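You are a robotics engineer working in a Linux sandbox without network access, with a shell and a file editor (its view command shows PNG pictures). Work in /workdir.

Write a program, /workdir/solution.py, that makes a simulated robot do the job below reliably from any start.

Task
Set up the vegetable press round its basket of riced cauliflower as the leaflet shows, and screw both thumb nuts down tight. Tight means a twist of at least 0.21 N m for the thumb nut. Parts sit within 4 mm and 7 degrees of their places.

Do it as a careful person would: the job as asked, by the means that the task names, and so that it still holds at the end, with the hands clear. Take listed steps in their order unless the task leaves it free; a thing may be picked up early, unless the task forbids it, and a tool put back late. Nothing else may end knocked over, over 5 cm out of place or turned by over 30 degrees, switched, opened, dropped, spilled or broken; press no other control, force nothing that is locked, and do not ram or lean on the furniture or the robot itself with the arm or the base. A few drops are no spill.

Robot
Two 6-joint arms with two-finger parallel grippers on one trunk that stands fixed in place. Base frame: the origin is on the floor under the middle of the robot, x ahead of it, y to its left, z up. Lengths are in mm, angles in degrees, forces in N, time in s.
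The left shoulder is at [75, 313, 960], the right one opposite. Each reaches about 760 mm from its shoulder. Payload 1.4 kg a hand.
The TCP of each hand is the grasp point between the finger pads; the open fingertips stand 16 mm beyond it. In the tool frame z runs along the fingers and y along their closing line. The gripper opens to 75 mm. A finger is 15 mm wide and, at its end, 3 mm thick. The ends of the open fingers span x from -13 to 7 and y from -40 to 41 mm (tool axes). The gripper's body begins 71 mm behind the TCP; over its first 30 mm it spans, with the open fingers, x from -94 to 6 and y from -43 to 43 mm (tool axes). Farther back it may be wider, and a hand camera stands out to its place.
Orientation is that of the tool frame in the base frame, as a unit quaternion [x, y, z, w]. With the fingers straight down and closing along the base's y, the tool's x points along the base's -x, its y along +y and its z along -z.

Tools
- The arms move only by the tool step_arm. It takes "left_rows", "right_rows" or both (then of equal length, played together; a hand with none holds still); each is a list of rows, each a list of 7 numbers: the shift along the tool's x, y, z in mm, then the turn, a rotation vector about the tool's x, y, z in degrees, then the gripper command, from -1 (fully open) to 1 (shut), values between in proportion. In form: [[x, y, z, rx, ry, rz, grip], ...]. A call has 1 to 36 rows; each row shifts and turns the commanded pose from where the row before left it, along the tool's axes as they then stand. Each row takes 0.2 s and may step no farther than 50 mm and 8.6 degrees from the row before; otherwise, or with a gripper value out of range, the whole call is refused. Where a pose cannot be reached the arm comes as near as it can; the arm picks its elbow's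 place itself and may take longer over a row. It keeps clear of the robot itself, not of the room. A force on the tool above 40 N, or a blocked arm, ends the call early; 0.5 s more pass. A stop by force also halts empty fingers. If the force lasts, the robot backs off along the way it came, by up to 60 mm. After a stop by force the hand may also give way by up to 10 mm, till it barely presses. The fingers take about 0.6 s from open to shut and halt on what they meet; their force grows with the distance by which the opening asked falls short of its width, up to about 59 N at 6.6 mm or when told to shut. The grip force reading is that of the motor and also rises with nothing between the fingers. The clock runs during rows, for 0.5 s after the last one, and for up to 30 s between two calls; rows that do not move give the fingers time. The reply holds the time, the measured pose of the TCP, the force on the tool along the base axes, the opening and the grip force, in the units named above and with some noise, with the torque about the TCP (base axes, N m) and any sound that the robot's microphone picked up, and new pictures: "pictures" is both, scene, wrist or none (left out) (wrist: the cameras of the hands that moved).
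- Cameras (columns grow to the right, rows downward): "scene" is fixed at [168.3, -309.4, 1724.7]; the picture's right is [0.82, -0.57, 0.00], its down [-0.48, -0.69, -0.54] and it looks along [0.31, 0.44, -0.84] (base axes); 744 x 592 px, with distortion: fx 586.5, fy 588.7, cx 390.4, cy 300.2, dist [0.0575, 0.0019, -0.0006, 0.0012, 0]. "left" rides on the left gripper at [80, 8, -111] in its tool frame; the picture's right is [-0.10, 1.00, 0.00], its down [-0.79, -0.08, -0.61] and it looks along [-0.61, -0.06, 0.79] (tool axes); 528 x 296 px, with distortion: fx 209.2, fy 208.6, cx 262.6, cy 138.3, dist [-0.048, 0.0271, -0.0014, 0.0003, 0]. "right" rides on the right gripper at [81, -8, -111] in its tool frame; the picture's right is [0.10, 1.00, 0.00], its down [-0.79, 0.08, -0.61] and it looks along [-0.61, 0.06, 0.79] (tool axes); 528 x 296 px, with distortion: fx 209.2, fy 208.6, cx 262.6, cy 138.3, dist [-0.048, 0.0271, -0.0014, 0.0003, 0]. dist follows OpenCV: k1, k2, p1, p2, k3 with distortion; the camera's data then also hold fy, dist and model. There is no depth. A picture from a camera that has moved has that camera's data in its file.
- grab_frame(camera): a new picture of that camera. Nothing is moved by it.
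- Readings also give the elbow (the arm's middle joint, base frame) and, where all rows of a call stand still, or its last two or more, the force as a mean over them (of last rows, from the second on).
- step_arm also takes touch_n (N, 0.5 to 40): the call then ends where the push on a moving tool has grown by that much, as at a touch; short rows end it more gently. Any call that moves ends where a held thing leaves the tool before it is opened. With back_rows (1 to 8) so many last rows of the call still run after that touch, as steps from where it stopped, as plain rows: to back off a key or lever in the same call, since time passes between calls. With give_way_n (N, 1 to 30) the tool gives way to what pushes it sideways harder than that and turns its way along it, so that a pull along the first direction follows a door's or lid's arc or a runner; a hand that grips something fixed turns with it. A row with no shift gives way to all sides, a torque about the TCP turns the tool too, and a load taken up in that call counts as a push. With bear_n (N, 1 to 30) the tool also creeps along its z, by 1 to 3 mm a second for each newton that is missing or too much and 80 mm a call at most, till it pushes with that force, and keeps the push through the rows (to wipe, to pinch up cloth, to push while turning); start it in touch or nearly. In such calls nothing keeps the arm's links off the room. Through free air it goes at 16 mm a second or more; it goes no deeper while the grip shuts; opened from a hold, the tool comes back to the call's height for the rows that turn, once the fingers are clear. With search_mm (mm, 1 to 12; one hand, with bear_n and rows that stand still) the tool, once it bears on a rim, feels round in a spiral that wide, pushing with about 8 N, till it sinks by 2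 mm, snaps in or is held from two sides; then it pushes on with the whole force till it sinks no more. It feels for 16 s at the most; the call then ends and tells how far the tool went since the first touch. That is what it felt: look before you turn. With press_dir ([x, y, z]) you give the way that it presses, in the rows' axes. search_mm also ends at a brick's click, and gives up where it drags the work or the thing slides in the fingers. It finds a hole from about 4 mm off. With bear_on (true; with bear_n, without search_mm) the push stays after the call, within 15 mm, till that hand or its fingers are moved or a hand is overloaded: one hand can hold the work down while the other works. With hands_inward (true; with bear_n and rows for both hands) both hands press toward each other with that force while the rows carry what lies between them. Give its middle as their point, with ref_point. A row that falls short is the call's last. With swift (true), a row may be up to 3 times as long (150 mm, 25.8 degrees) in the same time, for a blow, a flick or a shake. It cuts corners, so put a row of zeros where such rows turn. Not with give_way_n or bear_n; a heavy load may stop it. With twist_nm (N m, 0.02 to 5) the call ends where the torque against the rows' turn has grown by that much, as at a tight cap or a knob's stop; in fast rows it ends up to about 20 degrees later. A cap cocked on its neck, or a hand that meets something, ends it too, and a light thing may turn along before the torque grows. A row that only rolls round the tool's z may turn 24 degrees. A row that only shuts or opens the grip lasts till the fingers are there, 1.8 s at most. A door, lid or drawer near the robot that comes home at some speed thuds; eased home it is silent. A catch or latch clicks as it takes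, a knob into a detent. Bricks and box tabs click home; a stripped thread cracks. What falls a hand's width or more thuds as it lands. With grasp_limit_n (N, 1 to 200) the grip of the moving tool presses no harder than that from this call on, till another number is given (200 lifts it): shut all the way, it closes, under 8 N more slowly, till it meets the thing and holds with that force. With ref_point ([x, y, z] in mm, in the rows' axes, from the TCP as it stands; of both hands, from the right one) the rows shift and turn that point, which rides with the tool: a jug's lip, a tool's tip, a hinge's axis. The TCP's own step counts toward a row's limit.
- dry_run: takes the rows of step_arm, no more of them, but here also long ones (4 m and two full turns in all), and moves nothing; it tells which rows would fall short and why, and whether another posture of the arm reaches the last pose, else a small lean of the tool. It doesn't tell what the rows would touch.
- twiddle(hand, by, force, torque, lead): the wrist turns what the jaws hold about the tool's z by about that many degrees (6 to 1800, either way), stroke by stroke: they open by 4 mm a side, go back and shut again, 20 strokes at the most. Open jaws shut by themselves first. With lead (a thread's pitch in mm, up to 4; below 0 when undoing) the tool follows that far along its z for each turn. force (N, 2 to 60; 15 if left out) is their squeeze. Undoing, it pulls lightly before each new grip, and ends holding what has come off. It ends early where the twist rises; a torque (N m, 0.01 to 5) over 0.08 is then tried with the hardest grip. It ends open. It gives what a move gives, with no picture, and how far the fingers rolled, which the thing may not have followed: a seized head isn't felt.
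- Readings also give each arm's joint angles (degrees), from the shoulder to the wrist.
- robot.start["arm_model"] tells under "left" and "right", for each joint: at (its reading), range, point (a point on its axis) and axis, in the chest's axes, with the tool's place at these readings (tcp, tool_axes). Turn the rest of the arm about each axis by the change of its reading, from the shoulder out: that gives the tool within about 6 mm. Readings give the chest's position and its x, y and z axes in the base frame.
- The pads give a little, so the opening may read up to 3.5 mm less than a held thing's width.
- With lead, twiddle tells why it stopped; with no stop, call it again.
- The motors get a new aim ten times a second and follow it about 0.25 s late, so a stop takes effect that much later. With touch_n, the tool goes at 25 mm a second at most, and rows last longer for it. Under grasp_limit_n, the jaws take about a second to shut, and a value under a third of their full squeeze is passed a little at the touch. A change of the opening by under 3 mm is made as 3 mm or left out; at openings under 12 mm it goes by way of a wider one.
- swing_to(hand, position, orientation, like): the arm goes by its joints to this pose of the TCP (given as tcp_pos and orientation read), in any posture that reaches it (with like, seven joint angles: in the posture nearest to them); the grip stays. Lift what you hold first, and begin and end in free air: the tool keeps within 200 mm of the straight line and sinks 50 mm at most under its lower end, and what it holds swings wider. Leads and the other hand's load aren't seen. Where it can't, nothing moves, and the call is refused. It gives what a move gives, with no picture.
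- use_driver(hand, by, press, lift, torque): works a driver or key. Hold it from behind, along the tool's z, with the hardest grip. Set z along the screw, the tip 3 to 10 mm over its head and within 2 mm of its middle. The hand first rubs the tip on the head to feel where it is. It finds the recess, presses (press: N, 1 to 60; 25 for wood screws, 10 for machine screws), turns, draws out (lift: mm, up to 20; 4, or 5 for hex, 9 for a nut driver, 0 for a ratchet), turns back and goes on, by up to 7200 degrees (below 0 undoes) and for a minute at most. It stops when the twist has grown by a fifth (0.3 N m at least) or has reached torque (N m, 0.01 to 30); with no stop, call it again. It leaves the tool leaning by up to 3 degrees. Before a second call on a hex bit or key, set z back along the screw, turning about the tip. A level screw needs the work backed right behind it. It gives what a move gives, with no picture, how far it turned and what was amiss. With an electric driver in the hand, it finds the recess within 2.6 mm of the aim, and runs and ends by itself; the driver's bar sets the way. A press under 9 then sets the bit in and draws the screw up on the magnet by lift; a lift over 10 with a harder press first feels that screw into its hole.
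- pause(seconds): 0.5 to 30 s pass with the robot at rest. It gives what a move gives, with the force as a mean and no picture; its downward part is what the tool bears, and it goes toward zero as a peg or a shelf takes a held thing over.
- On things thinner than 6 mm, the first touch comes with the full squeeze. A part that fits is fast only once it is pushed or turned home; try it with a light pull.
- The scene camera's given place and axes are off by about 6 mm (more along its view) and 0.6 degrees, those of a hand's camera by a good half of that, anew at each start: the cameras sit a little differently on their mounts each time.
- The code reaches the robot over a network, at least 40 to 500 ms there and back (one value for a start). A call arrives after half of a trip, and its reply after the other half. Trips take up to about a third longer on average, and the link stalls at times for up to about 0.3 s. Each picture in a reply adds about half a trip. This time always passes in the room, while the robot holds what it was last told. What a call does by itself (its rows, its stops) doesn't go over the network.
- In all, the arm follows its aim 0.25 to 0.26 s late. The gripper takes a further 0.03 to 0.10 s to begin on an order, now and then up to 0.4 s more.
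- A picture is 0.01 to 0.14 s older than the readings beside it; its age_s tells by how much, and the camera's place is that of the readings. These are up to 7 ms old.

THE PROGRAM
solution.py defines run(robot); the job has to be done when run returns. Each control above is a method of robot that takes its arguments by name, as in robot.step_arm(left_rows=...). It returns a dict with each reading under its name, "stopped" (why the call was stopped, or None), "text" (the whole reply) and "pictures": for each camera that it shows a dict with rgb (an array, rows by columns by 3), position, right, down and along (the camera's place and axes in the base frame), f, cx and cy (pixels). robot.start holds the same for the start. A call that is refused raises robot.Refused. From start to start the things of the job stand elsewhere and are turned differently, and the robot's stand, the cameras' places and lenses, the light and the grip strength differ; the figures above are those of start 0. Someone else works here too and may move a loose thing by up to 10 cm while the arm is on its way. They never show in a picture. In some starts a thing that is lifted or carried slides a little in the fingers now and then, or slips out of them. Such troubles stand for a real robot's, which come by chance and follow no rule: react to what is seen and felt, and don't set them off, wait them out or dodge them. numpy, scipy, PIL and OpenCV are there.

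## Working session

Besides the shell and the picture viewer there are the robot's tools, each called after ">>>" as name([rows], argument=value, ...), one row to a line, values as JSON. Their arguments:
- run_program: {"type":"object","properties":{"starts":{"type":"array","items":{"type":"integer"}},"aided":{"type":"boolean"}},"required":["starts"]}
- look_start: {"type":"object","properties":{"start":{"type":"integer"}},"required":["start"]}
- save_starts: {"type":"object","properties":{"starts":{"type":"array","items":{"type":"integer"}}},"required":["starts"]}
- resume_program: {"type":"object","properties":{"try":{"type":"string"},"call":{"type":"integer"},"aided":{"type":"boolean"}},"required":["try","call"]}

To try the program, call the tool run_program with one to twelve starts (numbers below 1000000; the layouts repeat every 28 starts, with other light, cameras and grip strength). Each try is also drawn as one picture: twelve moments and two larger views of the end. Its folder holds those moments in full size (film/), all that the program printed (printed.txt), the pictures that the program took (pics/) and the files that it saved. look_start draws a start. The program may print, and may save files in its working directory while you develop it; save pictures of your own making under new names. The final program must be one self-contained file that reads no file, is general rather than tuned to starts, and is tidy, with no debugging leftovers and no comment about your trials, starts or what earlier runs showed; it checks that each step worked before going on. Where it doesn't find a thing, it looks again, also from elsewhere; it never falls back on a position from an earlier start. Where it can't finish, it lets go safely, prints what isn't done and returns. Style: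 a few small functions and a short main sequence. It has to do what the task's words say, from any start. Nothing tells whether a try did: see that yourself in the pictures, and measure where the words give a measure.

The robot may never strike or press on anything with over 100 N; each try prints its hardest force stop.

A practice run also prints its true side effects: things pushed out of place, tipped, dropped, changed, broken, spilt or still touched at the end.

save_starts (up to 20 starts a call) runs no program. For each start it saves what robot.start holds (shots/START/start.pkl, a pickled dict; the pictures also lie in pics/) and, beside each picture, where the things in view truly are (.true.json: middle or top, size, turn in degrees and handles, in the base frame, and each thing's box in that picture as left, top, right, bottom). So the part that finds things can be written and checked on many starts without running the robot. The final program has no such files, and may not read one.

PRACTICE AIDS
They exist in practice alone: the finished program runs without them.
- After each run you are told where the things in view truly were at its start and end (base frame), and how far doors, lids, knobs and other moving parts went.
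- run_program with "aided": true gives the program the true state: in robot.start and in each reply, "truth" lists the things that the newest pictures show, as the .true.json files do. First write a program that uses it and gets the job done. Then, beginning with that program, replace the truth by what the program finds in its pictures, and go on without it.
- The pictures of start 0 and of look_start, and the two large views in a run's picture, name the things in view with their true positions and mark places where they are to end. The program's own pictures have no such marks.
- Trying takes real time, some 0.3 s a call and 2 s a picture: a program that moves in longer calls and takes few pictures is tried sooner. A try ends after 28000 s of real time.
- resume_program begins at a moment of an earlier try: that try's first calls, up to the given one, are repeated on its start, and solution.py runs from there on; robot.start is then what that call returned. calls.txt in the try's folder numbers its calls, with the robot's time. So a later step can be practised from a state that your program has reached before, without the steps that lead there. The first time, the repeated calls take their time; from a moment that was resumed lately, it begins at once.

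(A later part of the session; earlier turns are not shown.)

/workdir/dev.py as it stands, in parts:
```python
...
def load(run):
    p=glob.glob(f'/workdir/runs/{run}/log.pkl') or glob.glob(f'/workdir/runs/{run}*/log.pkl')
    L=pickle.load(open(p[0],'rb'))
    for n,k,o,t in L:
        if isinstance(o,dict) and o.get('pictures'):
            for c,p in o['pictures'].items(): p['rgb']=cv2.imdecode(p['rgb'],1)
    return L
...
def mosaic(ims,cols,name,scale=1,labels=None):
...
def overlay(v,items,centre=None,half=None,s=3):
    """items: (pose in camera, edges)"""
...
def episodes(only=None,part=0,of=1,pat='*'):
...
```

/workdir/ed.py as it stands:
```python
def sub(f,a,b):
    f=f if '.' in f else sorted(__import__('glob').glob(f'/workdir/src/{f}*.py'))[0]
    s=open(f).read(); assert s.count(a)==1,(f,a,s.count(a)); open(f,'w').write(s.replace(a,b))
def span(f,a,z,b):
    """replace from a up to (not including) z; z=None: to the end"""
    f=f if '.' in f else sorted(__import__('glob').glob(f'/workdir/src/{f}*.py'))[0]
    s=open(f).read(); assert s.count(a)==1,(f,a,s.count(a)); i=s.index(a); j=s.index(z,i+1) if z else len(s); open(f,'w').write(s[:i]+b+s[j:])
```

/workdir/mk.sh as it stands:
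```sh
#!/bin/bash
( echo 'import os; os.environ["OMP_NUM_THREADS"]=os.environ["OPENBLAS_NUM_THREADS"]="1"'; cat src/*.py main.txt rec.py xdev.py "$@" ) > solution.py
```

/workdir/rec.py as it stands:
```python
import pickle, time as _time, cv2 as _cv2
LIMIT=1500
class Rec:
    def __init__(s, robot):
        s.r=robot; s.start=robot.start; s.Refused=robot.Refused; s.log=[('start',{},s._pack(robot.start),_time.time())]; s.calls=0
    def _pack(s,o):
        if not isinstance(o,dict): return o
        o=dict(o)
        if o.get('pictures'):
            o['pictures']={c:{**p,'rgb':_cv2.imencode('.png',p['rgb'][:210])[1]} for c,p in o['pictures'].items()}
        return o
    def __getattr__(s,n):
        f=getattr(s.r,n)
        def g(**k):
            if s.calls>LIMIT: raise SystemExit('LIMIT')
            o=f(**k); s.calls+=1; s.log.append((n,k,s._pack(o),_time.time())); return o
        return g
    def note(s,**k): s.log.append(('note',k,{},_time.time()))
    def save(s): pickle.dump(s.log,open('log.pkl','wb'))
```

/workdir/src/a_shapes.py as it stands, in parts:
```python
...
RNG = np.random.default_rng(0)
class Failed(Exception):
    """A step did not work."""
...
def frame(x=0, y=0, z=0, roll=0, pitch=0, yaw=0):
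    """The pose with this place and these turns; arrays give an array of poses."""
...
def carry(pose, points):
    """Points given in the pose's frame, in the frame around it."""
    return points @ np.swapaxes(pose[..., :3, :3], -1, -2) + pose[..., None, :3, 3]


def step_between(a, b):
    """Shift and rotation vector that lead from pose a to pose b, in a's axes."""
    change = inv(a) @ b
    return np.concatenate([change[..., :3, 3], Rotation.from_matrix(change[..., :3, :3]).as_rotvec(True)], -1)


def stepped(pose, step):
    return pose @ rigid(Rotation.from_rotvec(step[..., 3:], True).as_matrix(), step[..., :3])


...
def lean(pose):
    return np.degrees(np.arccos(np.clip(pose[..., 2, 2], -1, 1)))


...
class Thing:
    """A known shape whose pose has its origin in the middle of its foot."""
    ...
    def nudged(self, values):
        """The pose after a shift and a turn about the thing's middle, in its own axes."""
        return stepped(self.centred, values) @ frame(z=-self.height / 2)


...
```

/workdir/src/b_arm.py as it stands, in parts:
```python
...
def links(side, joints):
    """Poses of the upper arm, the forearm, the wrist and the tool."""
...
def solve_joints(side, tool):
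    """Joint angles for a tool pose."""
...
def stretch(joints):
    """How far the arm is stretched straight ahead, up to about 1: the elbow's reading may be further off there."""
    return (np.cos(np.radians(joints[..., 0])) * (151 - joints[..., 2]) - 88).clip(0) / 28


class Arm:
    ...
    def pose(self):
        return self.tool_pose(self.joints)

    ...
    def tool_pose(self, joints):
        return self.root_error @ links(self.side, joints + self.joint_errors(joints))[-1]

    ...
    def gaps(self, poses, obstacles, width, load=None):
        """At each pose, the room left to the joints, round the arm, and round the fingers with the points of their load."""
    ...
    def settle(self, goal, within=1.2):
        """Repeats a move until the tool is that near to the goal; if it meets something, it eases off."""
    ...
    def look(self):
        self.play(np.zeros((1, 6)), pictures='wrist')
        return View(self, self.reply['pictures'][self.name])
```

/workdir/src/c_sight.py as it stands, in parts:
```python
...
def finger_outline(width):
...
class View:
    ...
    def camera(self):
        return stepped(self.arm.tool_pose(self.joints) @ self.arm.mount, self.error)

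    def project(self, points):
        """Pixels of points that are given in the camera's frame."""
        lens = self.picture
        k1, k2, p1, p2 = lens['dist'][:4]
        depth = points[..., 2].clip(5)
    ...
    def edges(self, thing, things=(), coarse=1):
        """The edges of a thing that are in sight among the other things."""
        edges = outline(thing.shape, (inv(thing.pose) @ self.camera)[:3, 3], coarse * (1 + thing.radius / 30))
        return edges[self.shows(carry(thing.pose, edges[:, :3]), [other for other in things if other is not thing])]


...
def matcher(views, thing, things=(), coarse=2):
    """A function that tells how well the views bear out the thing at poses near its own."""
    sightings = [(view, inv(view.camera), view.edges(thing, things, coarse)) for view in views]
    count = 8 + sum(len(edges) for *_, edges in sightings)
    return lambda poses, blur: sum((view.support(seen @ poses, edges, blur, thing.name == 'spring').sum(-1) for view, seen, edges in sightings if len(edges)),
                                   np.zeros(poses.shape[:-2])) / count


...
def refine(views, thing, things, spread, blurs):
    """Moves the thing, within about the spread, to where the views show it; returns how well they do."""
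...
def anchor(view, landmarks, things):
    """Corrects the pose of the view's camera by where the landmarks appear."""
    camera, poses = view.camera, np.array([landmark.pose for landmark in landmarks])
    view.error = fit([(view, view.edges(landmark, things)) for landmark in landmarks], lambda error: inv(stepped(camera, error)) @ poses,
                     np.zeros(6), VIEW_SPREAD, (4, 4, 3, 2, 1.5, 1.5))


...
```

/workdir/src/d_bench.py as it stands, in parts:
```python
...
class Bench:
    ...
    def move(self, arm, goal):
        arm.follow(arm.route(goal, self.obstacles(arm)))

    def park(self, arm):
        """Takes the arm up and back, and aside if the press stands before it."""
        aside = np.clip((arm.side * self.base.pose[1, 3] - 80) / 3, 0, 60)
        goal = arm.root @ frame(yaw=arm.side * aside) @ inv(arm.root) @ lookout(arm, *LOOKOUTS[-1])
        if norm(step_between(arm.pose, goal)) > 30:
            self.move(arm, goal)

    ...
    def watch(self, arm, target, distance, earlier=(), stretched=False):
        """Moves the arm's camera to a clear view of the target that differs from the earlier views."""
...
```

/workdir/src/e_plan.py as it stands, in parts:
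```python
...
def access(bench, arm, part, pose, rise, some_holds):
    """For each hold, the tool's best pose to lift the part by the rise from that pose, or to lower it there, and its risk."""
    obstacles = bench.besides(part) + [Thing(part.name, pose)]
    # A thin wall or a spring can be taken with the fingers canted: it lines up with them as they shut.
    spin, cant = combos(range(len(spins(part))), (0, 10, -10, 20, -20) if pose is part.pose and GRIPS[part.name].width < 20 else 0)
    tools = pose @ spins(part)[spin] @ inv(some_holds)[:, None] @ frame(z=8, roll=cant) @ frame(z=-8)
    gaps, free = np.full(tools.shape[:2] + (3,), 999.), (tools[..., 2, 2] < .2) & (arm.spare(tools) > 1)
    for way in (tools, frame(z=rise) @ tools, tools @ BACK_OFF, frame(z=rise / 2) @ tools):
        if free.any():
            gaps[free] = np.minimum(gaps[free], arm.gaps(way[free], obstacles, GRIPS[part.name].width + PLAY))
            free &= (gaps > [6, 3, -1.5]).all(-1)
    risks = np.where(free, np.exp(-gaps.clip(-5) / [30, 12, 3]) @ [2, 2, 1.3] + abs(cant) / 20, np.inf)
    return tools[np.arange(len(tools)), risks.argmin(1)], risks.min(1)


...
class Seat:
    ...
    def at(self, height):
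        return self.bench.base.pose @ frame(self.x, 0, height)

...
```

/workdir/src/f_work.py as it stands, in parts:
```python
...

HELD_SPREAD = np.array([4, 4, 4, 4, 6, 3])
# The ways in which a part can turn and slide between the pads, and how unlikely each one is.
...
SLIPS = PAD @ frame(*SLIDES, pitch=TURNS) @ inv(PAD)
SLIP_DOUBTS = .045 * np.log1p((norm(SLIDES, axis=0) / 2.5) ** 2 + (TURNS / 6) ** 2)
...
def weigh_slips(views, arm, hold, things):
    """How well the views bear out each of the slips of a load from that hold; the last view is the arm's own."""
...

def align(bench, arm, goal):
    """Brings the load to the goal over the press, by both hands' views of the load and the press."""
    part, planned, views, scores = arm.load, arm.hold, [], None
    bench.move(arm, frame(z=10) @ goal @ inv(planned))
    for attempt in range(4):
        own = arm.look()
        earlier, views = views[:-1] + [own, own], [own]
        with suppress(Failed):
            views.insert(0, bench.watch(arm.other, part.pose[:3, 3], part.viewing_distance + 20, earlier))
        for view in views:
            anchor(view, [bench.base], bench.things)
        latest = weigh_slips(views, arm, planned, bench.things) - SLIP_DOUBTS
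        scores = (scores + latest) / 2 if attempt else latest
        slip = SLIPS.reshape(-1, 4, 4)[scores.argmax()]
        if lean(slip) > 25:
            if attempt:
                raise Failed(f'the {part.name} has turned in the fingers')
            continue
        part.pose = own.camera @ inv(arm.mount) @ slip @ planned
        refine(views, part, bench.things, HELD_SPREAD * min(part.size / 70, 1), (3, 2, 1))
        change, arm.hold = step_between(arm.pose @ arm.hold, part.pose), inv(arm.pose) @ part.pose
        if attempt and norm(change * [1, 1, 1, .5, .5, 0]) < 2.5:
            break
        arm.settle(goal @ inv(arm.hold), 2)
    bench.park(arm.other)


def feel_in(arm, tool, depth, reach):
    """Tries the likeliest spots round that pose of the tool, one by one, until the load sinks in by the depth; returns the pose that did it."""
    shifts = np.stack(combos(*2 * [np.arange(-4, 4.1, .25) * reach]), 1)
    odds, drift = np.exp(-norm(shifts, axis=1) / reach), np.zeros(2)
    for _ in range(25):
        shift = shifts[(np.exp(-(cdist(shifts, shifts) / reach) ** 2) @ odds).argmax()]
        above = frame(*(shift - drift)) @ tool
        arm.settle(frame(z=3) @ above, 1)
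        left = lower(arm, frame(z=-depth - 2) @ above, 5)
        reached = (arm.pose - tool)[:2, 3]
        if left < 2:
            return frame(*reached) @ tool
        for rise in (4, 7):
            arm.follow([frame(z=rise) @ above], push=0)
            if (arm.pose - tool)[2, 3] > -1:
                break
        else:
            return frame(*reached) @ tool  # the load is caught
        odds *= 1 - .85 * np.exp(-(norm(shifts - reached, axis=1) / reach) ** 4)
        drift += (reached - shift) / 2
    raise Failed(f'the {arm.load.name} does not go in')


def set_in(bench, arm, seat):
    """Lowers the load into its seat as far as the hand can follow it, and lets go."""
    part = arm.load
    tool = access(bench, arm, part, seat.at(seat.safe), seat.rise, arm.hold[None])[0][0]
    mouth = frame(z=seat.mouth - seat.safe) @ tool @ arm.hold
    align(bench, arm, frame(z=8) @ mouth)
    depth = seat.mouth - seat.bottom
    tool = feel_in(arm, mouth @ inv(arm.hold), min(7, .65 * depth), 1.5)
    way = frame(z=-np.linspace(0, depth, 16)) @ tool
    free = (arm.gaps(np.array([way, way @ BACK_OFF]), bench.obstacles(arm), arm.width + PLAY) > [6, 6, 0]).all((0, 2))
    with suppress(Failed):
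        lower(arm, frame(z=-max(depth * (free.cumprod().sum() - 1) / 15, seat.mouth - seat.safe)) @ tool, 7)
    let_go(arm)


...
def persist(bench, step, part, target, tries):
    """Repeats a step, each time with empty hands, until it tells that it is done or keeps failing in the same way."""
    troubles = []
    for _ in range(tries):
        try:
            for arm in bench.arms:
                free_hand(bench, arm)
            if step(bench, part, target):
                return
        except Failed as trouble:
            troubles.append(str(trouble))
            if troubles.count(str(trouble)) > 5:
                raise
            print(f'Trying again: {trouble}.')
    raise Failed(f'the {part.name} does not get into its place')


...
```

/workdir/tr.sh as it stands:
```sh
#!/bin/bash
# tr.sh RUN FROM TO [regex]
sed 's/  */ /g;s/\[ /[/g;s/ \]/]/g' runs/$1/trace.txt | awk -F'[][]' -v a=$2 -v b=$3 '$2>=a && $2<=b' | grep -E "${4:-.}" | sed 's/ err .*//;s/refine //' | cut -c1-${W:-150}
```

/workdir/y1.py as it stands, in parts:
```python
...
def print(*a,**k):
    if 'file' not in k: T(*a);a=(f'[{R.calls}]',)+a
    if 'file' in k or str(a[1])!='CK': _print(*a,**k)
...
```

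```bash
cd /workdir && cat > h10.py <<'E'
from dev import *
ims=[]
for run,call,n,hold,T,pairs in episodes(None,0,1,sys.argv[1]):
    if call!=int(sys.argv[2]): continue
    for k,(P,V) in enumerate(pairs):
        own=V[-1];a=own.arm;tool=own.camera@inv(a.mount);p=Thing(n,P)
        for v in V:
            q=carry(inv(v.camera),(p.pose[:3,3]-[0,0,15])[None]);half=int(max(45,p.size*1.3)*209/q[0,2]);print(k,v.error,v.joints)
            ims.append(overlay(v,[(inv(v.camera)@P,v.edges(p,T,2)),(inv(v.camera)@T[0].pose,v.edges(T[0],T+[p])),(inv(v.camera)@tool,finger_outline(own.width))],v.project(q)[0],half,400/2/half))
mosaic(ims[0::2]+ims[1::2],len(ims)//2,'a')
E
python3 h10.py 035_start297 595
```

```text
0 [-0.35  0.23  0.17 -0.04 -0.07  0.01] [ 30.25  30.79  62.37  37.72  69.17 -12.59]
0 [ 0.12 -0.37 -0.07  0.04  0.01  0.01] [ 18.27  46.86  43.03  54.77  76.62 -16.32]
1 [-0.21  0.3   0.13 -0.14 -0.08  0.03] [ 30.99  39.79  37.38  62.77  73.89 -32.18]
1 [-0.4  -0.03  0.01  0.   -0.04 -0.01] [ 17.07  35.77  66.58  35.62  73.57 -15.58]
2 [-0.26  0.17 -0.03 -0.04 -0.05  0.05] [ 33.42  31.62  54.58  51.19  73.82 -29.77]
2 [-0.57 -0.56 -0.07  0.05 -0.05 -0.01] [ 18.37  45.75  47.1   51.7   76.66 -16.63]
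```

View /workdir/v/a.png

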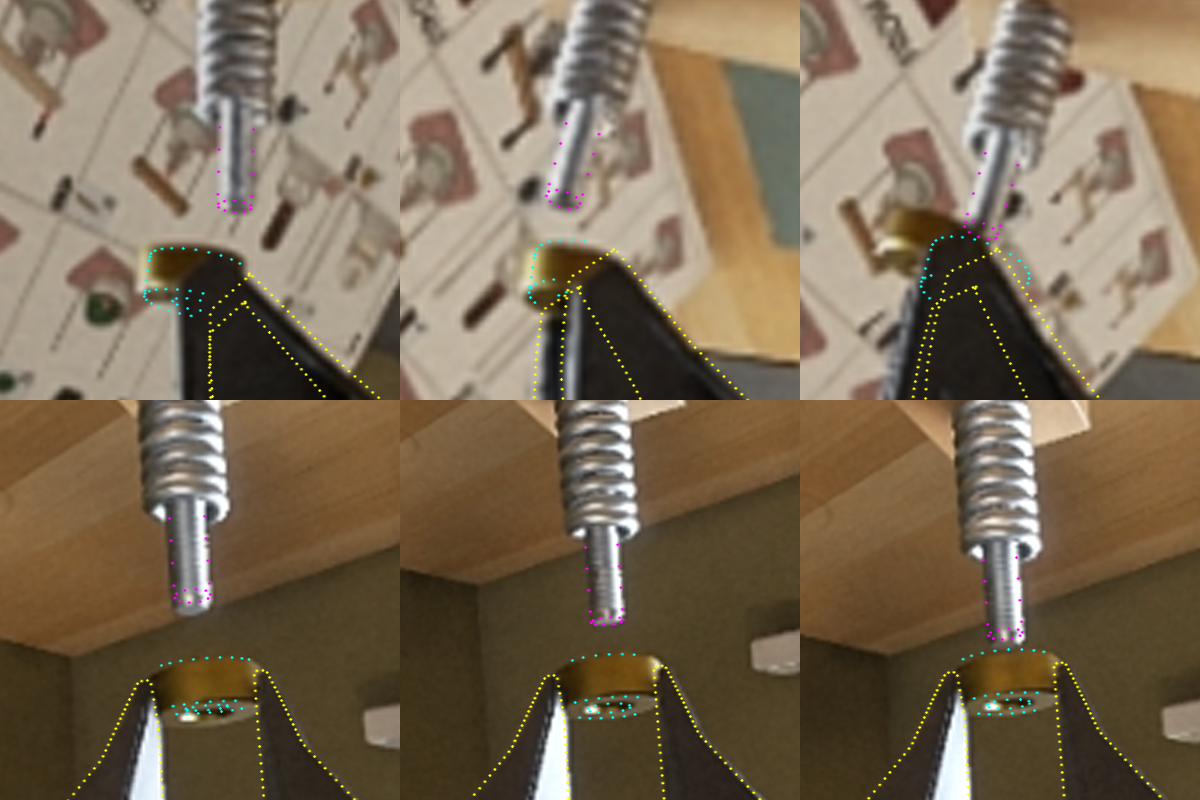

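```bash
cd /workdir && sed -i 's/400\/2\/half/int(sys.argv[3])\/2\/half/' h10.py && python3 h10.py 035_start291 326 640 && ./tr.sh 035_start291 331 640 | cut -c1-110
```

```text
0 [ 0.51 -0.22 -0.4   0.12  0.07  0.06] [ 18.09   3.71  74.85  81.87  78.47 -37.36]
0 [0. 0. 0. 0. 0. 0.] [ 35.7   48.57  39.37  69.05  45.52 -52.29]
1 [ 0.26 -0.19  0.28  0.03  0.09 -0.02] [ 51.25   2.16  80.51  76.38 117.01  63.18]
1 [0. 0. 0. 0. 0. 0.] [ 35.9   47.07  43.45  64.44  45.36 -51.83]
[331] align 0.55 [0.52 0.52] d [2.2 -0.4 -1.8] [0.1 1.2 -1.8] lean 1.4
[345] lower feel_in 10.1 left 8.0 5 calls [1.5 0.3 7.7] [439.9 82.3 973.7]
[355] lower feel_in 12.9 left 7.6 4 calls [0.1 0.3 7.2] [436.8 82.3 973.2]
[366] lower feel_in 11.8 left 8.3 4 calls [-0.5 1. 8.4] [437.4 81.7 974.4]
[378] lower feel_in 7.9 left 7.9 3 calls [0.8 -0.2 7.7] [439.6 79.4 973.7]
[392] lower feel_in 13.1 left 7.3 5 calls [0.6 0.4 8.2] [438.5 84.1 974.3]
[405] lower feel_in 12.2 left 9.3 6 calls [0.2 0.9 15.4] [438.2 81.2 981.5]
[412] lower feel_in 11.5 left 8.2 4 calls [0.7 0.4 7.9] [436.8 79.6 973.9]
[425] lower feel_in 13.8 left 8.7 4 calls [0.4 1.4 7.6] [436. 84.9 973.6]
[432] lower feel_in 12.4 left 8.0 4 calls [0.2 0.3 8.2] [440.7 81. 974.2]
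[442] lower feel_in 11.4 left 5.7 6 calls [-0.3 1.3 5.1] [439.9 84.5 971.1]
[456] lower feel_in 12.1 left 6.8 5 calls [-1.3 2.3 7.3] [433.5 83.3 973.4]
[472] lower feel_in 13.5 left 6.3 7 calls [0.1 1.6 5.9] [436. 81.4 971.9]
[486] lower feel_in 10.5 left 8.5 5 calls [0.6 -0.1 8.] [442.5 81.5 974.]
[498] lower feel_in 9.6 left 8.6 3 calls [1.1 0.3 7.6] [438.6 83.4 973.6]
[516] lower feel_in 14.1 left 5.2 9 calls [0.4 0.1 5.2] [441.4 83. 971.2]
[530] lower feel_in 10.8 left 8.1 5 calls [0.1 1.4 8.7] [437.4 87.5 974.8]
[542] lower feel_in 10.4 left 9.3 3 calls [-0.9 -0.4 8.7] [436.7 77.1 974.8]
[555] lower feel_in 12.7 left 9.0 4 calls [-0.8 0.8 8.1] [433.8 80.8 974.1]
[566] lower feel_in 11.3 left 7.2 4 calls [1. 1.7 8.2] [440.2 80. 974.3]
[577] lower feel_in 12.5 left 8.4 4 calls [2. 2.5 8.6] [438. 85.1 974.7]
[585] lower feel_in 11.5 left 7.5 5 calls [1.6 1.5 7.1] [436.3 83.1 973.1]
[598] lower feel_in 11.0 left 8.1 4 calls [-1.5 -0.4 7.7] [435.4 76.2 973.7]
[605] lower feel_in 12.6 left 8.3 4 calls [0.8 0.6 8.8] [439.1 78.2 974.8]
[614] lower feel_in 12.7 left 7.1 4 calls [0.3 1.7 6.9] [440.8 87. 972.9]
[624] lower feel_in 6.7 left 6.3 3 calls [4.3 2. 5.7] [439.8 79.9 971.7]
[630] lower set_in 58.2 left 55.0 4 calls [-0.1 1.6 55.5] [439.5 81.6 970.6]
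[637] sits_at 0.62 [0.57 0.62] d [0.6 0.4 -0.8] [1.4 -0.2 -0.3] lean 1.4
[637] CK 637 cross bar
[637] == spring
```

View /workdir/v/a.png

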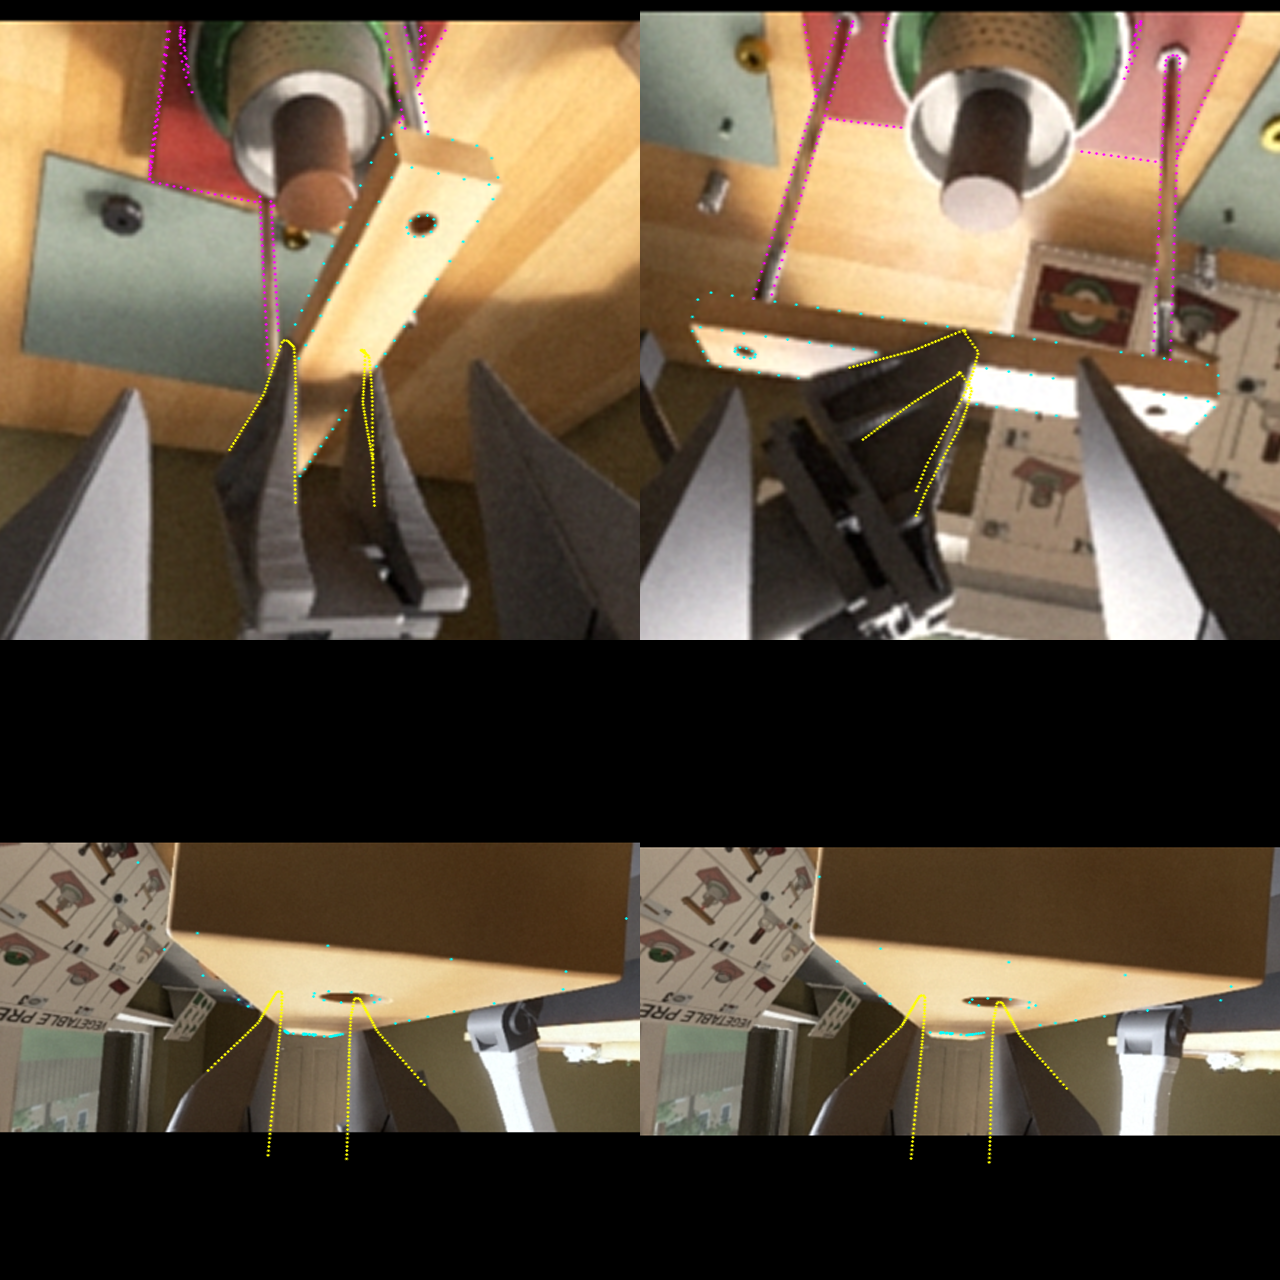

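```bash
cd /workdir && cp -r src src_035 && cat p1.py && python3 - <<'E'
from ed import *
span('f','def align(bench','def feel_in','''def align(bench, arm, goal, gripped):
    """Brings the load to the goal over the press; both hands' views of the two tell how it has slipped since it was gripped."""
    part, views, scores = arm.load, [], None
    bench.move(arm, frame(z=10) @ goal @ inv(arm.hold))
    for attempt in range(4):
        own = arm.look()
        earlier, views = views, [own]
        with suppress(Failed):
            views.insert(0, bench.watch(arm.other, part.pose[:3, 3], part.viewing_distance + 20, earlier[:-1] + [own, own]))
        for view in views:
            anchor(view, [bench.base], bench.things)
        latest = weigh_slips(views, arm, gripped, bench.things) - SLIP_DOUBTS
        scores = (scores + latest) / 2 if attempt else latest
        slip = SLIPS.reshape(-1, 4, 4)[scores.argmax()]
        if lean(slip) > 25:
            if attempt:
                raise Failed(f'the {part.name} has turned in the fingers')
            continue
        for view in earlier[:-1]:
            view.camera = own.camera @ inv(earlier[-1].camera) @ view.camera  # as if it had moved along with the load
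        part.pose = own.camera @ inv(arm.mount) @ slip @ gripped
        refine(earlier[:-1] + views, part, bench.things, HELD_SPREAD * min(part.size / 70, 1), (3, 2, 1))
        change, arm.hold = step_between(arm.pose @ arm.hold, part.pose), inv(arm.pose) @ part.pose
        if attempt and norm(change * [1, 1, 1, .5, .5, 0]) < 2.5:
            break
        arm.settle(goal @ inv(arm.hold), 2)
    bench.park(arm.other)


''')
sub('f','def feel_in(arm, tool, depth, reach):\n    """Tries the likeliest spots round that pose of the tool, one by one, until the load sinks in by the depth; returns the pose that did it."""','def feel_in(arm, tool, depth, tries, reach=1.5):\n    """Tries the likeliest spots round that pose of the tool, one by one; returns the pose at which the load sinks in by the depth, if any."""')
sub('f','    for _ in range(25):\n','    for _ in range(tries):\n')
sub('f',"        drift += (reached - shift) / 2\n    raise Failed(f'the {arm.load.name} does not go in')\n","        drift += (reached - shift) / 2\n")
span('f','    part = arm.load\n    tool = access(bench, arm, part, seat.at','    way = frame(z=-np.linspace','''    part, gripped, depth = arm.load, arm.hold, seat.mouth - seat.bottom
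    tool = access(bench, arm, part, seat.at(seat.safe), seat.rise, gripped[None])[0][0]
    mouth = frame(z=seat.mouth - seat.safe) @ tool @ gripped
    for tries in (5, 8, 16):
        align(bench, arm, frame(z=8) @ mouth, gripped)
        tool = feel_in(arm, mouth @ inv(arm.hold), min(7, .65 * depth), tries)
        if tool is not None:
            break
    else:
        raise Failed(f'the {part.name} does not go in')
''')
sub('c_si','''        return stepped(self.arm.tool_pose(self.joints) @ self.arm.mount, self.error)
''','''        return stepped(self.arm.tool_pose(self.joints) @ self.arm.mount, self.error)

    @camera.setter
    def camera(self, pose):
        self.error = step_between(self.arm.tool_pose(self.joints) @ self.arm.mount, pose)
''')
E
cat > h11.py <<'E'
"""three views against two: how far apart, per part"""
from dev import *
from collections import defaultdict
D=defaultdict(list)
for run,call,n,hold,T,pairs in episodes(None,int(sys.argv[1]),2,'03[345]*'):
    if len(pairs)<2 or len(pairs[-1][1])<2 or len(pairs[-2][1])<2: continue
    (P0,V0),(P,V)=pairs[-2:];V0[0].camera=V[-1].camera@inv(V0[-1].camera)@V0[0].camera;R=[];M=[]
    for W in (V,[V0[0],V[1]],V0[:1]+V):
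        p=Thing(n,P);M.append(refine(W,p,T,HELD_SPREAD*min(p.size/70,1),(3,2,1)));R.append(p.pose)
    D[n].append([*abs(step_between(R[0],R[1])),*abs(step_between(R[0],R[2])),*M])
for n,d in D.items(): print(f'{n:13}',len(d),np.mean(d,0));print(' '*16,np.max(d,0))
E
(python3 h11.py 0 > /tmp/a.txt &  python3 h11.py 1 > /tmp/b.txt; wait); cat /tmp/a.txt /tmp/b.txt
```

```text
from dev import *
from scipy.optimize import linear_sum_assignment
for i in (range(int(sys.argv[1]),28,2) if len(sys.argv)==2 else map(int,sys.argv[2:])):
    b=seen_bench(i)
    s=f'{i:2d}';t0=time.time()
    for n in STEPS:
        S=seats_for(b,n);P=[t for t in b.loose if t.name==n];G=[[q.leg(p) for q in S] for p in P]
        for r,c in zip(*linear_sum_assignment(np.clip([[g.risk for g in row] for row in G],0,6))):
            part,seat,g=P[r],S[c],G[r][c];t=f" {n.split()[-1][:3]}{'' if lean(part.pose)<15 else round(lean(part.pose))}:"
            if g.risk<2.3: t=''
            for k in range(3):
                if g.risk>RELAY+1: g=seat.leg(part,14)
                if t: t+=f"{g.arm.name[0]}{(180-np.degrees(np.arctan2(g.hold[2,0],g.hold[2,2]))+180)%360-180:.0f}/{g.risk:.1f},"
                if g.goal is None or g.risk>99: break
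                part.pose=g.goal if lean(g.goal)>40 and lean(g.goal)<140 else frame(*Thing(n,g.goal).middle[:2],ground(g.goal[None,:3,3],b.slabs)[0],yaw=heading(g.goal[:,0]));g=seat.leg(part)
            s+=t;b.loose.remove(part);part.pose=seat.at(seat.bottom);b.fitted.append(part)
    print(s,f'{time.time()-t0:.0f}s',flush=True)
drip pan      12 [0.45 0.38 0.72 0.38 0.26 0.35 0.6  0.44 0.62 0.36 0.19 0.42 0.49 0.48 0.47]
                 [2.35 0.85 1.75 1.72 1.07 2.03 2.08 1.53 2.74 1.77 0.67 2.6  0.54 0.56 0.54]
drain grid    12 [0.29 0.26 0.44 0.17 0.44 0.07 0.18 0.08 0.36 0.2  0.24 0.11 0.57 0.55 0.55]
                 [1.49 1.75 1.73 0.68 1.36 0.42 1.04 0.42 1.76 0.87 1.05 0.34 0.64 0.63 0.62]
basket        12 [0.1  0.09 0.09 0.06 0.04 0.13 0.31 0.18 0.08 0.06 0.08 0.12 0.51 0.52 0.52]
                 [0.39 0.37 0.34 0.1  0.13 0.38 2.2  1.55 0.16 0.23 0.33 0.47 0.57 0.6  0.57]
press plate   12 [0.08 0.02 0.05 0.13 0.14 0.02 0.15 0.02 0.09 0.15 0.13 0.02 0.55 0.52 0.53]
                 [0.27 0.06 0.15 0.41 0.3  0.06 0.5  0.06 0.15 0.39 0.25 0.07 0.65 0.6  0.63]
pusher block  13 [0.17 0.04 0.56 0.09 0.16 0.03 0.33 0.07 0.79 0.11 0.22 0.02 0.49 0.49 0.47]
                 [0.35 0.13 3.96 0.34 0.6  0.1  1.05 0.15 5.36 0.35 0.64 0.09 0.55 0.57 0.54]
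cross bar     11 [0.4  0.17 0.26 0.18 0.16 0.24 0.62 0.34 0.19 0.26 0.11 0.27 0.56 0.56 0.56]
                 [1.17 0.83 1.79 0.53 1.33 2.34 2.26 1.18 0.59 0.93 0.38 1.35 0.64 0.61 0.62]
spring        23 [0.27 0.04 0.14 0.09 0.37 0.   0.17 0.03 0.1  0.1  0.4  0.   0.42 0.37 0.39]
                 [0.93 0.14 0.59 0.56 1.58 0.   0.64 0.09 0.35 0.55 1.8  0.01 0.56 0.47 0.49]
collar        24 [0.14 0.06 0.07 0.03 0.07 0.   0.13 0.04 0.07 0.02 0.06 0.   0.41 0.35 0.34]
                 [0.68 0.34 0.32 0.09 0.17 0.   0.45 0.2  0.33 0.09 0.17 0.   0.56 0.49 0.45]
thumb nut     20 [0.33 0.13 0.17 0.1  0.2  0.   0.22 0.09 0.15 0.12 0.26 0.   0.36 0.31 0.31]
                 [0.93 0.52 0.57 0.26 0.81 0.   0.58 0.34 0.33 0.28 0.59 0.   0.45 0.41 0.39]
drip pan      12 [0.07 0.1  0.2  0.12 0.13 0.21 0.07 0.09 0.2  0.08 0.11 0.31 0.53 0.51 0.51]
                 [0.16 0.32 1.2  0.69 0.65 0.93 0.3  0.21 1.   0.46 0.7  1.48 0.56 0.56 0.55]
drain grid    12 [0.06 0.06 0.16 0.21 0.19 0.06 0.08 0.09 0.27 0.29 0.33 0.1  0.58 0.55 0.56]
                 [0.28 0.2  1.35 0.57 1.29 0.26 0.2  0.19 1.51 1.24 1.3  0.28 0.63 0.6  0.62]
basket        12 [0.08 0.07 0.04 0.07 0.04 0.19 0.35 0.25 0.13 0.06 0.13 0.27 0.54 0.52 0.52]
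                 [0.16 0.22 0.09 0.26 0.14 0.87 1.68 1.47 0.46 0.28 0.55 1.15 0.57 0.58 0.57]
press plate   12 [0.1  0.03 0.04 0.08 0.16 0.01 0.13 0.03 0.13 0.13 0.21 0.01 0.54 0.52 0.52]
                 [0.19 0.08 0.16 0.37 0.42 0.02 0.31 0.04 0.3  0.28 0.71 0.02 0.6  0.59 0.59]
pusher block  12 [0.24 0.05 0.43 0.22 0.35 0.02 0.42 0.07 0.78 0.21 0.4  0.03 0.51 0.5  0.5 ]
                 [0.73 0.11 0.94 0.99 1.75 0.07 1.23 0.16 1.59 0.95 1.3  0.11 0.57 0.56 0.57]
cross bar     12 [0.15 0.12 0.17 0.19 0.09 0.06 0.16 0.06 0.12 0.14 0.05 0.02 0.55 0.55 0.56]
                 [0.7  0.44 0.63 0.45 0.27 0.31 0.71 0.26 0.33 0.31 0.14 0.04 0.61 0.6  0.6 ]
spring        24 [0.39 0.06 0.21 0.14 0.42 0.   0.27 0.05 0.21 0.11 0.35 0.   0.39 0.35 0.36]
                 [1.51 0.25 1.5  0.89 2.54 0.01 1.03 0.25 2.07 0.89 2.22 0.01 0.5  0.5  0.54]
collar        22 [0.11 0.04 0.08 0.03 0.06 0.   0.1  0.04 0.06 0.02 0.07 0.   0.41 0.34 0.33]
                 [0.35 0.1  0.21 0.08 0.13 0.   0.21 0.16 0.16 0.08 0.31 0.   0.55 0.46 0.44]
thumb nut     23 [0.26 0.07 0.16 0.17 0.34 0.   0.17 0.06 0.12 0.14 0.35 0.   0.35 0.32 0.31]
                 [1.15 0.37 0.62 0.44 2.37 0.   0.56 0.34 0.4  0.35 1.52 0.   0.44 0.38 0.39]
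```

```bash
cd /workdir && cat > h12.py <<'E'
"""repeatability of the three-view fit"""
from dev import *
from collections import defaultdict
D=defaultdict(list);B=[(3,2,1),(3,3,2,2,1,1),(3,2,2,1.5,1.5,1,1,1,1)]
for run,call,n,hold,T,pairs in episodes(sys.argv[2].split(','),int(sys.argv[1]),1,'03[45]*'):
    if len(pairs)<2 or len(pairs[-1][1])<2 or len(pairs[-2][1])<2: continue
    (P0,V0),(P,V)=pairs[-2:];V0[0].camera=V[-1].camera@inv(V0[-1].camera)@V0[0].camera;row=[]
    for b in B:
        R=[];M=[];t=time.time()
        for _ in range(4):
            p=Thing(n,P);p.pose=p.nudged(RNG.normal(0,1,6)*HELD_SPREAD*min(p.size/70,1)/4);M.append(refine(V0[:1]+V,p,T,HELD_SPREAD*min(p.size/70,1),b));R.append(step_between(P,p.pose)*[1,1,.5,.5,.5,1.7*(n=='cross bar')])
        row+=[norm(np.std(R,0,ddof=1)),np.mean(M)*100,(time.time()-t)/4]
    D[n].append(row)
for n,d in D.items(): print(f'{n:13}',len(d),np.mean(d,0),np.max(d,0)[::3])
E
(python3 h12.py 0 "drip pan,basket,cross bar" > /tmp/a.txt &  python3 h12.py 0 "drain grid,press plate,thumb nut" > /tmp/b.txt; wait); cat /tmp/a.txt /tmp/b.txt
```

```text
drip pan      17 [ 0.09 49.95  0.08  0.05 49.94  0.1   0.06 49.99  0.14] [0.36 0.16 0.15]
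basket        17 [ 0.08 52.9   0.07  0.05 52.93  0.1   0.05 52.96  0.13] [0.7  0.14 0.2 ]
cross bar     16 [ 0.28 55.63  0.06  0.14 56.19  0.07  0.11 56.27  0.09] [1.05 1.32 1.3 ]
drain grid    17 [ 0.11 56.1   0.07  0.05 56.26  0.1   0.05 56.22  0.13] [0.41 0.14 0.15]
press plate   17 [ 0.03 52.3   0.06  0.03 52.28  0.08  0.04 52.3   0.1 ] [0.07 0.06 0.09]
thumb nut     30 [ 0.22 31.06  0.05  0.23 31.02  0.06  0.22 31.04  0.08] [0.37 0.6  0.4 ]
```

```bash
cd /workdir && python3 - <<'E'
from ed import *
sub('f','HELD_SPREAD * min(part.size / 70, 1), (3, 2, 1))','HELD_SPREAD * min(part.size / 70, 1), (3, 3, 2, 2, 1, 1, 1))')
E
cat > h13.py <<'E'
from dev import *
for run,call,n,hold,T,pairs in episodes(['cross bar'],0,1,'03[2345]*'):
    if len(pairs)<2 or len(pairs[-1][1])<2 or len(pairs[-2][1])<2: continue
    (P0,V0),(P,V)=pairs[-2:];V0[0].camera=V[-1].camera@inv(V0[-1].camera)@V0[0].camera;R=[];M=[]
    for _ in range(4):
        p=Thing(n,P);M.append(refine(V0[:1]+V,p,T,HELD_SPREAD,(3,3,2,2,1,1,1)));R.append(step_between(P,p.pose))
    print(run,np.mean(R,0).round(1),np.std(R,0).max().round(1),round(matcher(V0[:1]+V,Thing(n,P),T)(P,1),2),np.mean(M).round(2))
E
python3 h13.py; (python3 p1.py 0 > /tmp/p0.txt & python3 p1.py 1 > /tmp/p1.txt; wait); sort -n /tmp/p0.txt /tmp/p1.txt > /tmp/plan_old.txt; cat /tmp/plan_old.txt
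```

```text
032_start231 [-0.2 -0.  -0.   0.1  0.1  0. ] 0.0 0.56 0.56
032_start237 [ 0.1 -0.   0.1  0.1  0.   0. ] 0.0 0.56 0.56
032_start243 [-0.   0.  -0.1  0.1  0.   0. ] 0.0 0.51 0.51
032_start246 [-0.  -0.1  0.1 -0.1 -0.  -0. ] 0.0 0.51 0.52
033_start224 [-0.7  0.  -0.  -0.1 -0.1  0. ] 0.0 0.56 0.56
033_start236 [-0.  -0.1  0.1 -0.1  0.   0. ] 0.0 0.54 0.55
033_start241 [-0.   0.1  0.   0.1 -0.   0. ] 0.0 0.53 0.52
033_start244 [ 0.   0.  -0.1 -0.  -0.  -0. ] 0.0 0.59 0.59
033_start247 [-0.   0.  -0.   0.2  0.  -0. ] 0.0 0.6 0.6
033_start249 [-1.2  0.1  0.7  0.2  0.3 -0.1] 0.0 0.5 0.54
033_start274 [-0.7 -0.2  0.3 -0.3  0.1  0.1] 0.0 0.57 0.57
034_start281 [-0.2 -0.1  0.1 -0.3 -0.  -0. ] 0.0 0.62 0.63
034_start283 [-0.1 -0.  -0.1  0.3  0.1 -0.1] 0.0 0.54 0.54
034_start285 [ 0.1 -0.  -0.  -0.1  0.  -0. ] 0.0 0.61 0.61
034_start286 [-0.1 -0.1  0.1 -0.3  0.   0. ] 0.0 0.6 0.6
034_start288 [-0.2 -0.   0.  -0.1  0.1  0. ] 0.0 0.57 0.57
034_start290 [ 0.2 -0.1 -0.1 -0.1 -0.   0. ] 0.0 0.58 0.58
034_start298 [-0.  -0.  -0.1  0.1  0.  -0. ] 0.0 0.51 0.52
035_start282 [-0.2 -0.1  0.  -0.4  0.   0. ] 0.0 0.58 0.58
035_start284 [-0.1 -0.   0.  -0.1  0.   0. ] 0.0 0.56 0.56
035_start291 [-1.   1.6  0.5 -0.1 -0.4  1.1] 0.8 0.49 0.56
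035_start295 [ 0.3  0.  -0.4  0.3 -0.1 -0.1] 0.0 0.58 0.59
035_start297 [-1.  -0.  -0.   0.8 -0.1  0.2] 0.0 0.51 0.52
035_start301 [-0.2 -0.   0.  -0.   0.   0. ] 0.0 0.46 0.46
035_start305 [-0.6  0.1 -0.2  0.2  0.   0. ] 0.0 0.56 0.57
035_start306 [-0.1 -0.  -0.  -0.   0.1  0. ] 0.0 0.56 0.57
035_start318 [-0.2  0.  -0.1  0.2 -0.  -0. ] 0.0 0.52 0.53
 0 bas:l55/2.3, bar:r10/4.0,l30/0.9, 14s
 1 19s
 2 16s
 3 bar:r0/5.6,l45/2.6, 17s
 4 16s
 5 col39:l-60/4.3, nut59:r-75/3.3, 24s
 6 20s
 7 bar:r45/3.1, col26:l-55/3.1, nut85:l95/2.5, 18s
 8 18s
 9 21s
10 bar:r-10/4.2,l30/0.9, 20s
11 15s
12 21s
13 18s
14 bar:r5/4.4,l40/1.3, 17s
15 bar:r0/3.7,l15/0.7, spr89:r-55/2.9, 20s
16 pan:l45/4.3, bar:r-15/7.1,r-30/3.7, spr:r40/2.7, 16s
17 bar:r5/4.9,l45/1.9, 14s
18 bar:r20/4.7,l35/1.0, spr110:l105/2.6, nut83:l-80/3.8, 19s
19 14s
20 16s
21 14s
22 16s
23 bar:r0/4.2,l40/1.2, 13s
24 bar:r-5/4.4,l35/1.2, nut95:l-70/3.7, 17s
25 bar:r0/4.1,r35/0.9, spr93:l-50/2.3, 14s
26 14s
27 15s
```

```bash
cd /workdir && python3 - <<'E'
from ed import *
sub('f','HELD_SPREAD = np.array([4, 4, 4, 4, 6, 3])','HELD_SPREAD = np.array([4, 4, 4, 4, 6, 1.5])')
sub('e','''    risks = np.where(free, np.exp(-gaps.clip(-5) / [30, 12, 3]) @ [2, 2, 1.3] + abs(cant) / 20, np.inf)
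''','''    risks = np.where(free, np.exp(-gaps.clip(-5) / [30, 12, 3]) @ [2, 2, 1.3] + abs(cant) / 20 + stretch(solve_joints(arm.side, tools)), np.inf)
''')
sub('p1.py',"            s+=t;","""            q=solve_joints(g.arm.side,access(b,g.arm,part,seat.at(seat.safe),seat.rise,g.hold[None])[0][0]);q=solve_joints(g.arm.side,frame(z=seat.rise)@links(g.arm.side,q)[-1])
            if stretch(q)>.1: t+=f' <{n.split()[-1][:3]} {stretch(q):.2f}>'
            s+=t;""")
E
python3 h13.py | grep 291; (python3 p1.py 0 > /tmp/p0.txt & python3 p1.py 1 > /tmp/p1.txt; wait); sort -n /tmp/p0.txt /tmp/p1.txt | grep -E '[:<]'
```

```text
035_start291 [-1.   1.6  0.5 -0.1 -0.4  1.1] 0.8 0.49 0.56
 0 bas:l55/2.4, bar:r10/4.0,l30/0.9, 12s
 2 <bar 0.19> 13s
 3 bar:r0/5.6,l45/2.6, 14s
 5 col39:l-60/4.3, nut59:r-75/3.3, 20s
 7 bar:r45/3.1, col26:l-55/3.1, nut85:l95/2.5, 14s
10 bar:r-10/4.2,l30/0.9, 15s
14 bar:r5/4.4,l40/1.3, 15s
15 bar:r0/3.7,l15/0.7, spr89:r-55/2.9, 18s
16 pan:l45/4.8, bar:r-15/7.1,r-30/3.7, spr:r40/3.0, 15s
17 bar:r5/4.9,l45/1.9, <col 0.21> 12s
18 bar:r20/4.7,l35/1.0, spr110:l110/2.9, nut83:l-80/3.8, 17s
21 <nut 0.13> 14s
23 bar:r0/4.2,l40/1.2, 14s
24 bar:r-5/4.4,l35/1.2, nut95:l-70/3.7, 18s
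25 bar:r0/4.1,r35/0.9, spr93:l-50/2.3, 15s
```

```bash
cd /workdir && ./mk.sh y1.py && python3 -c "import solution"
```

```text
(no output)
```

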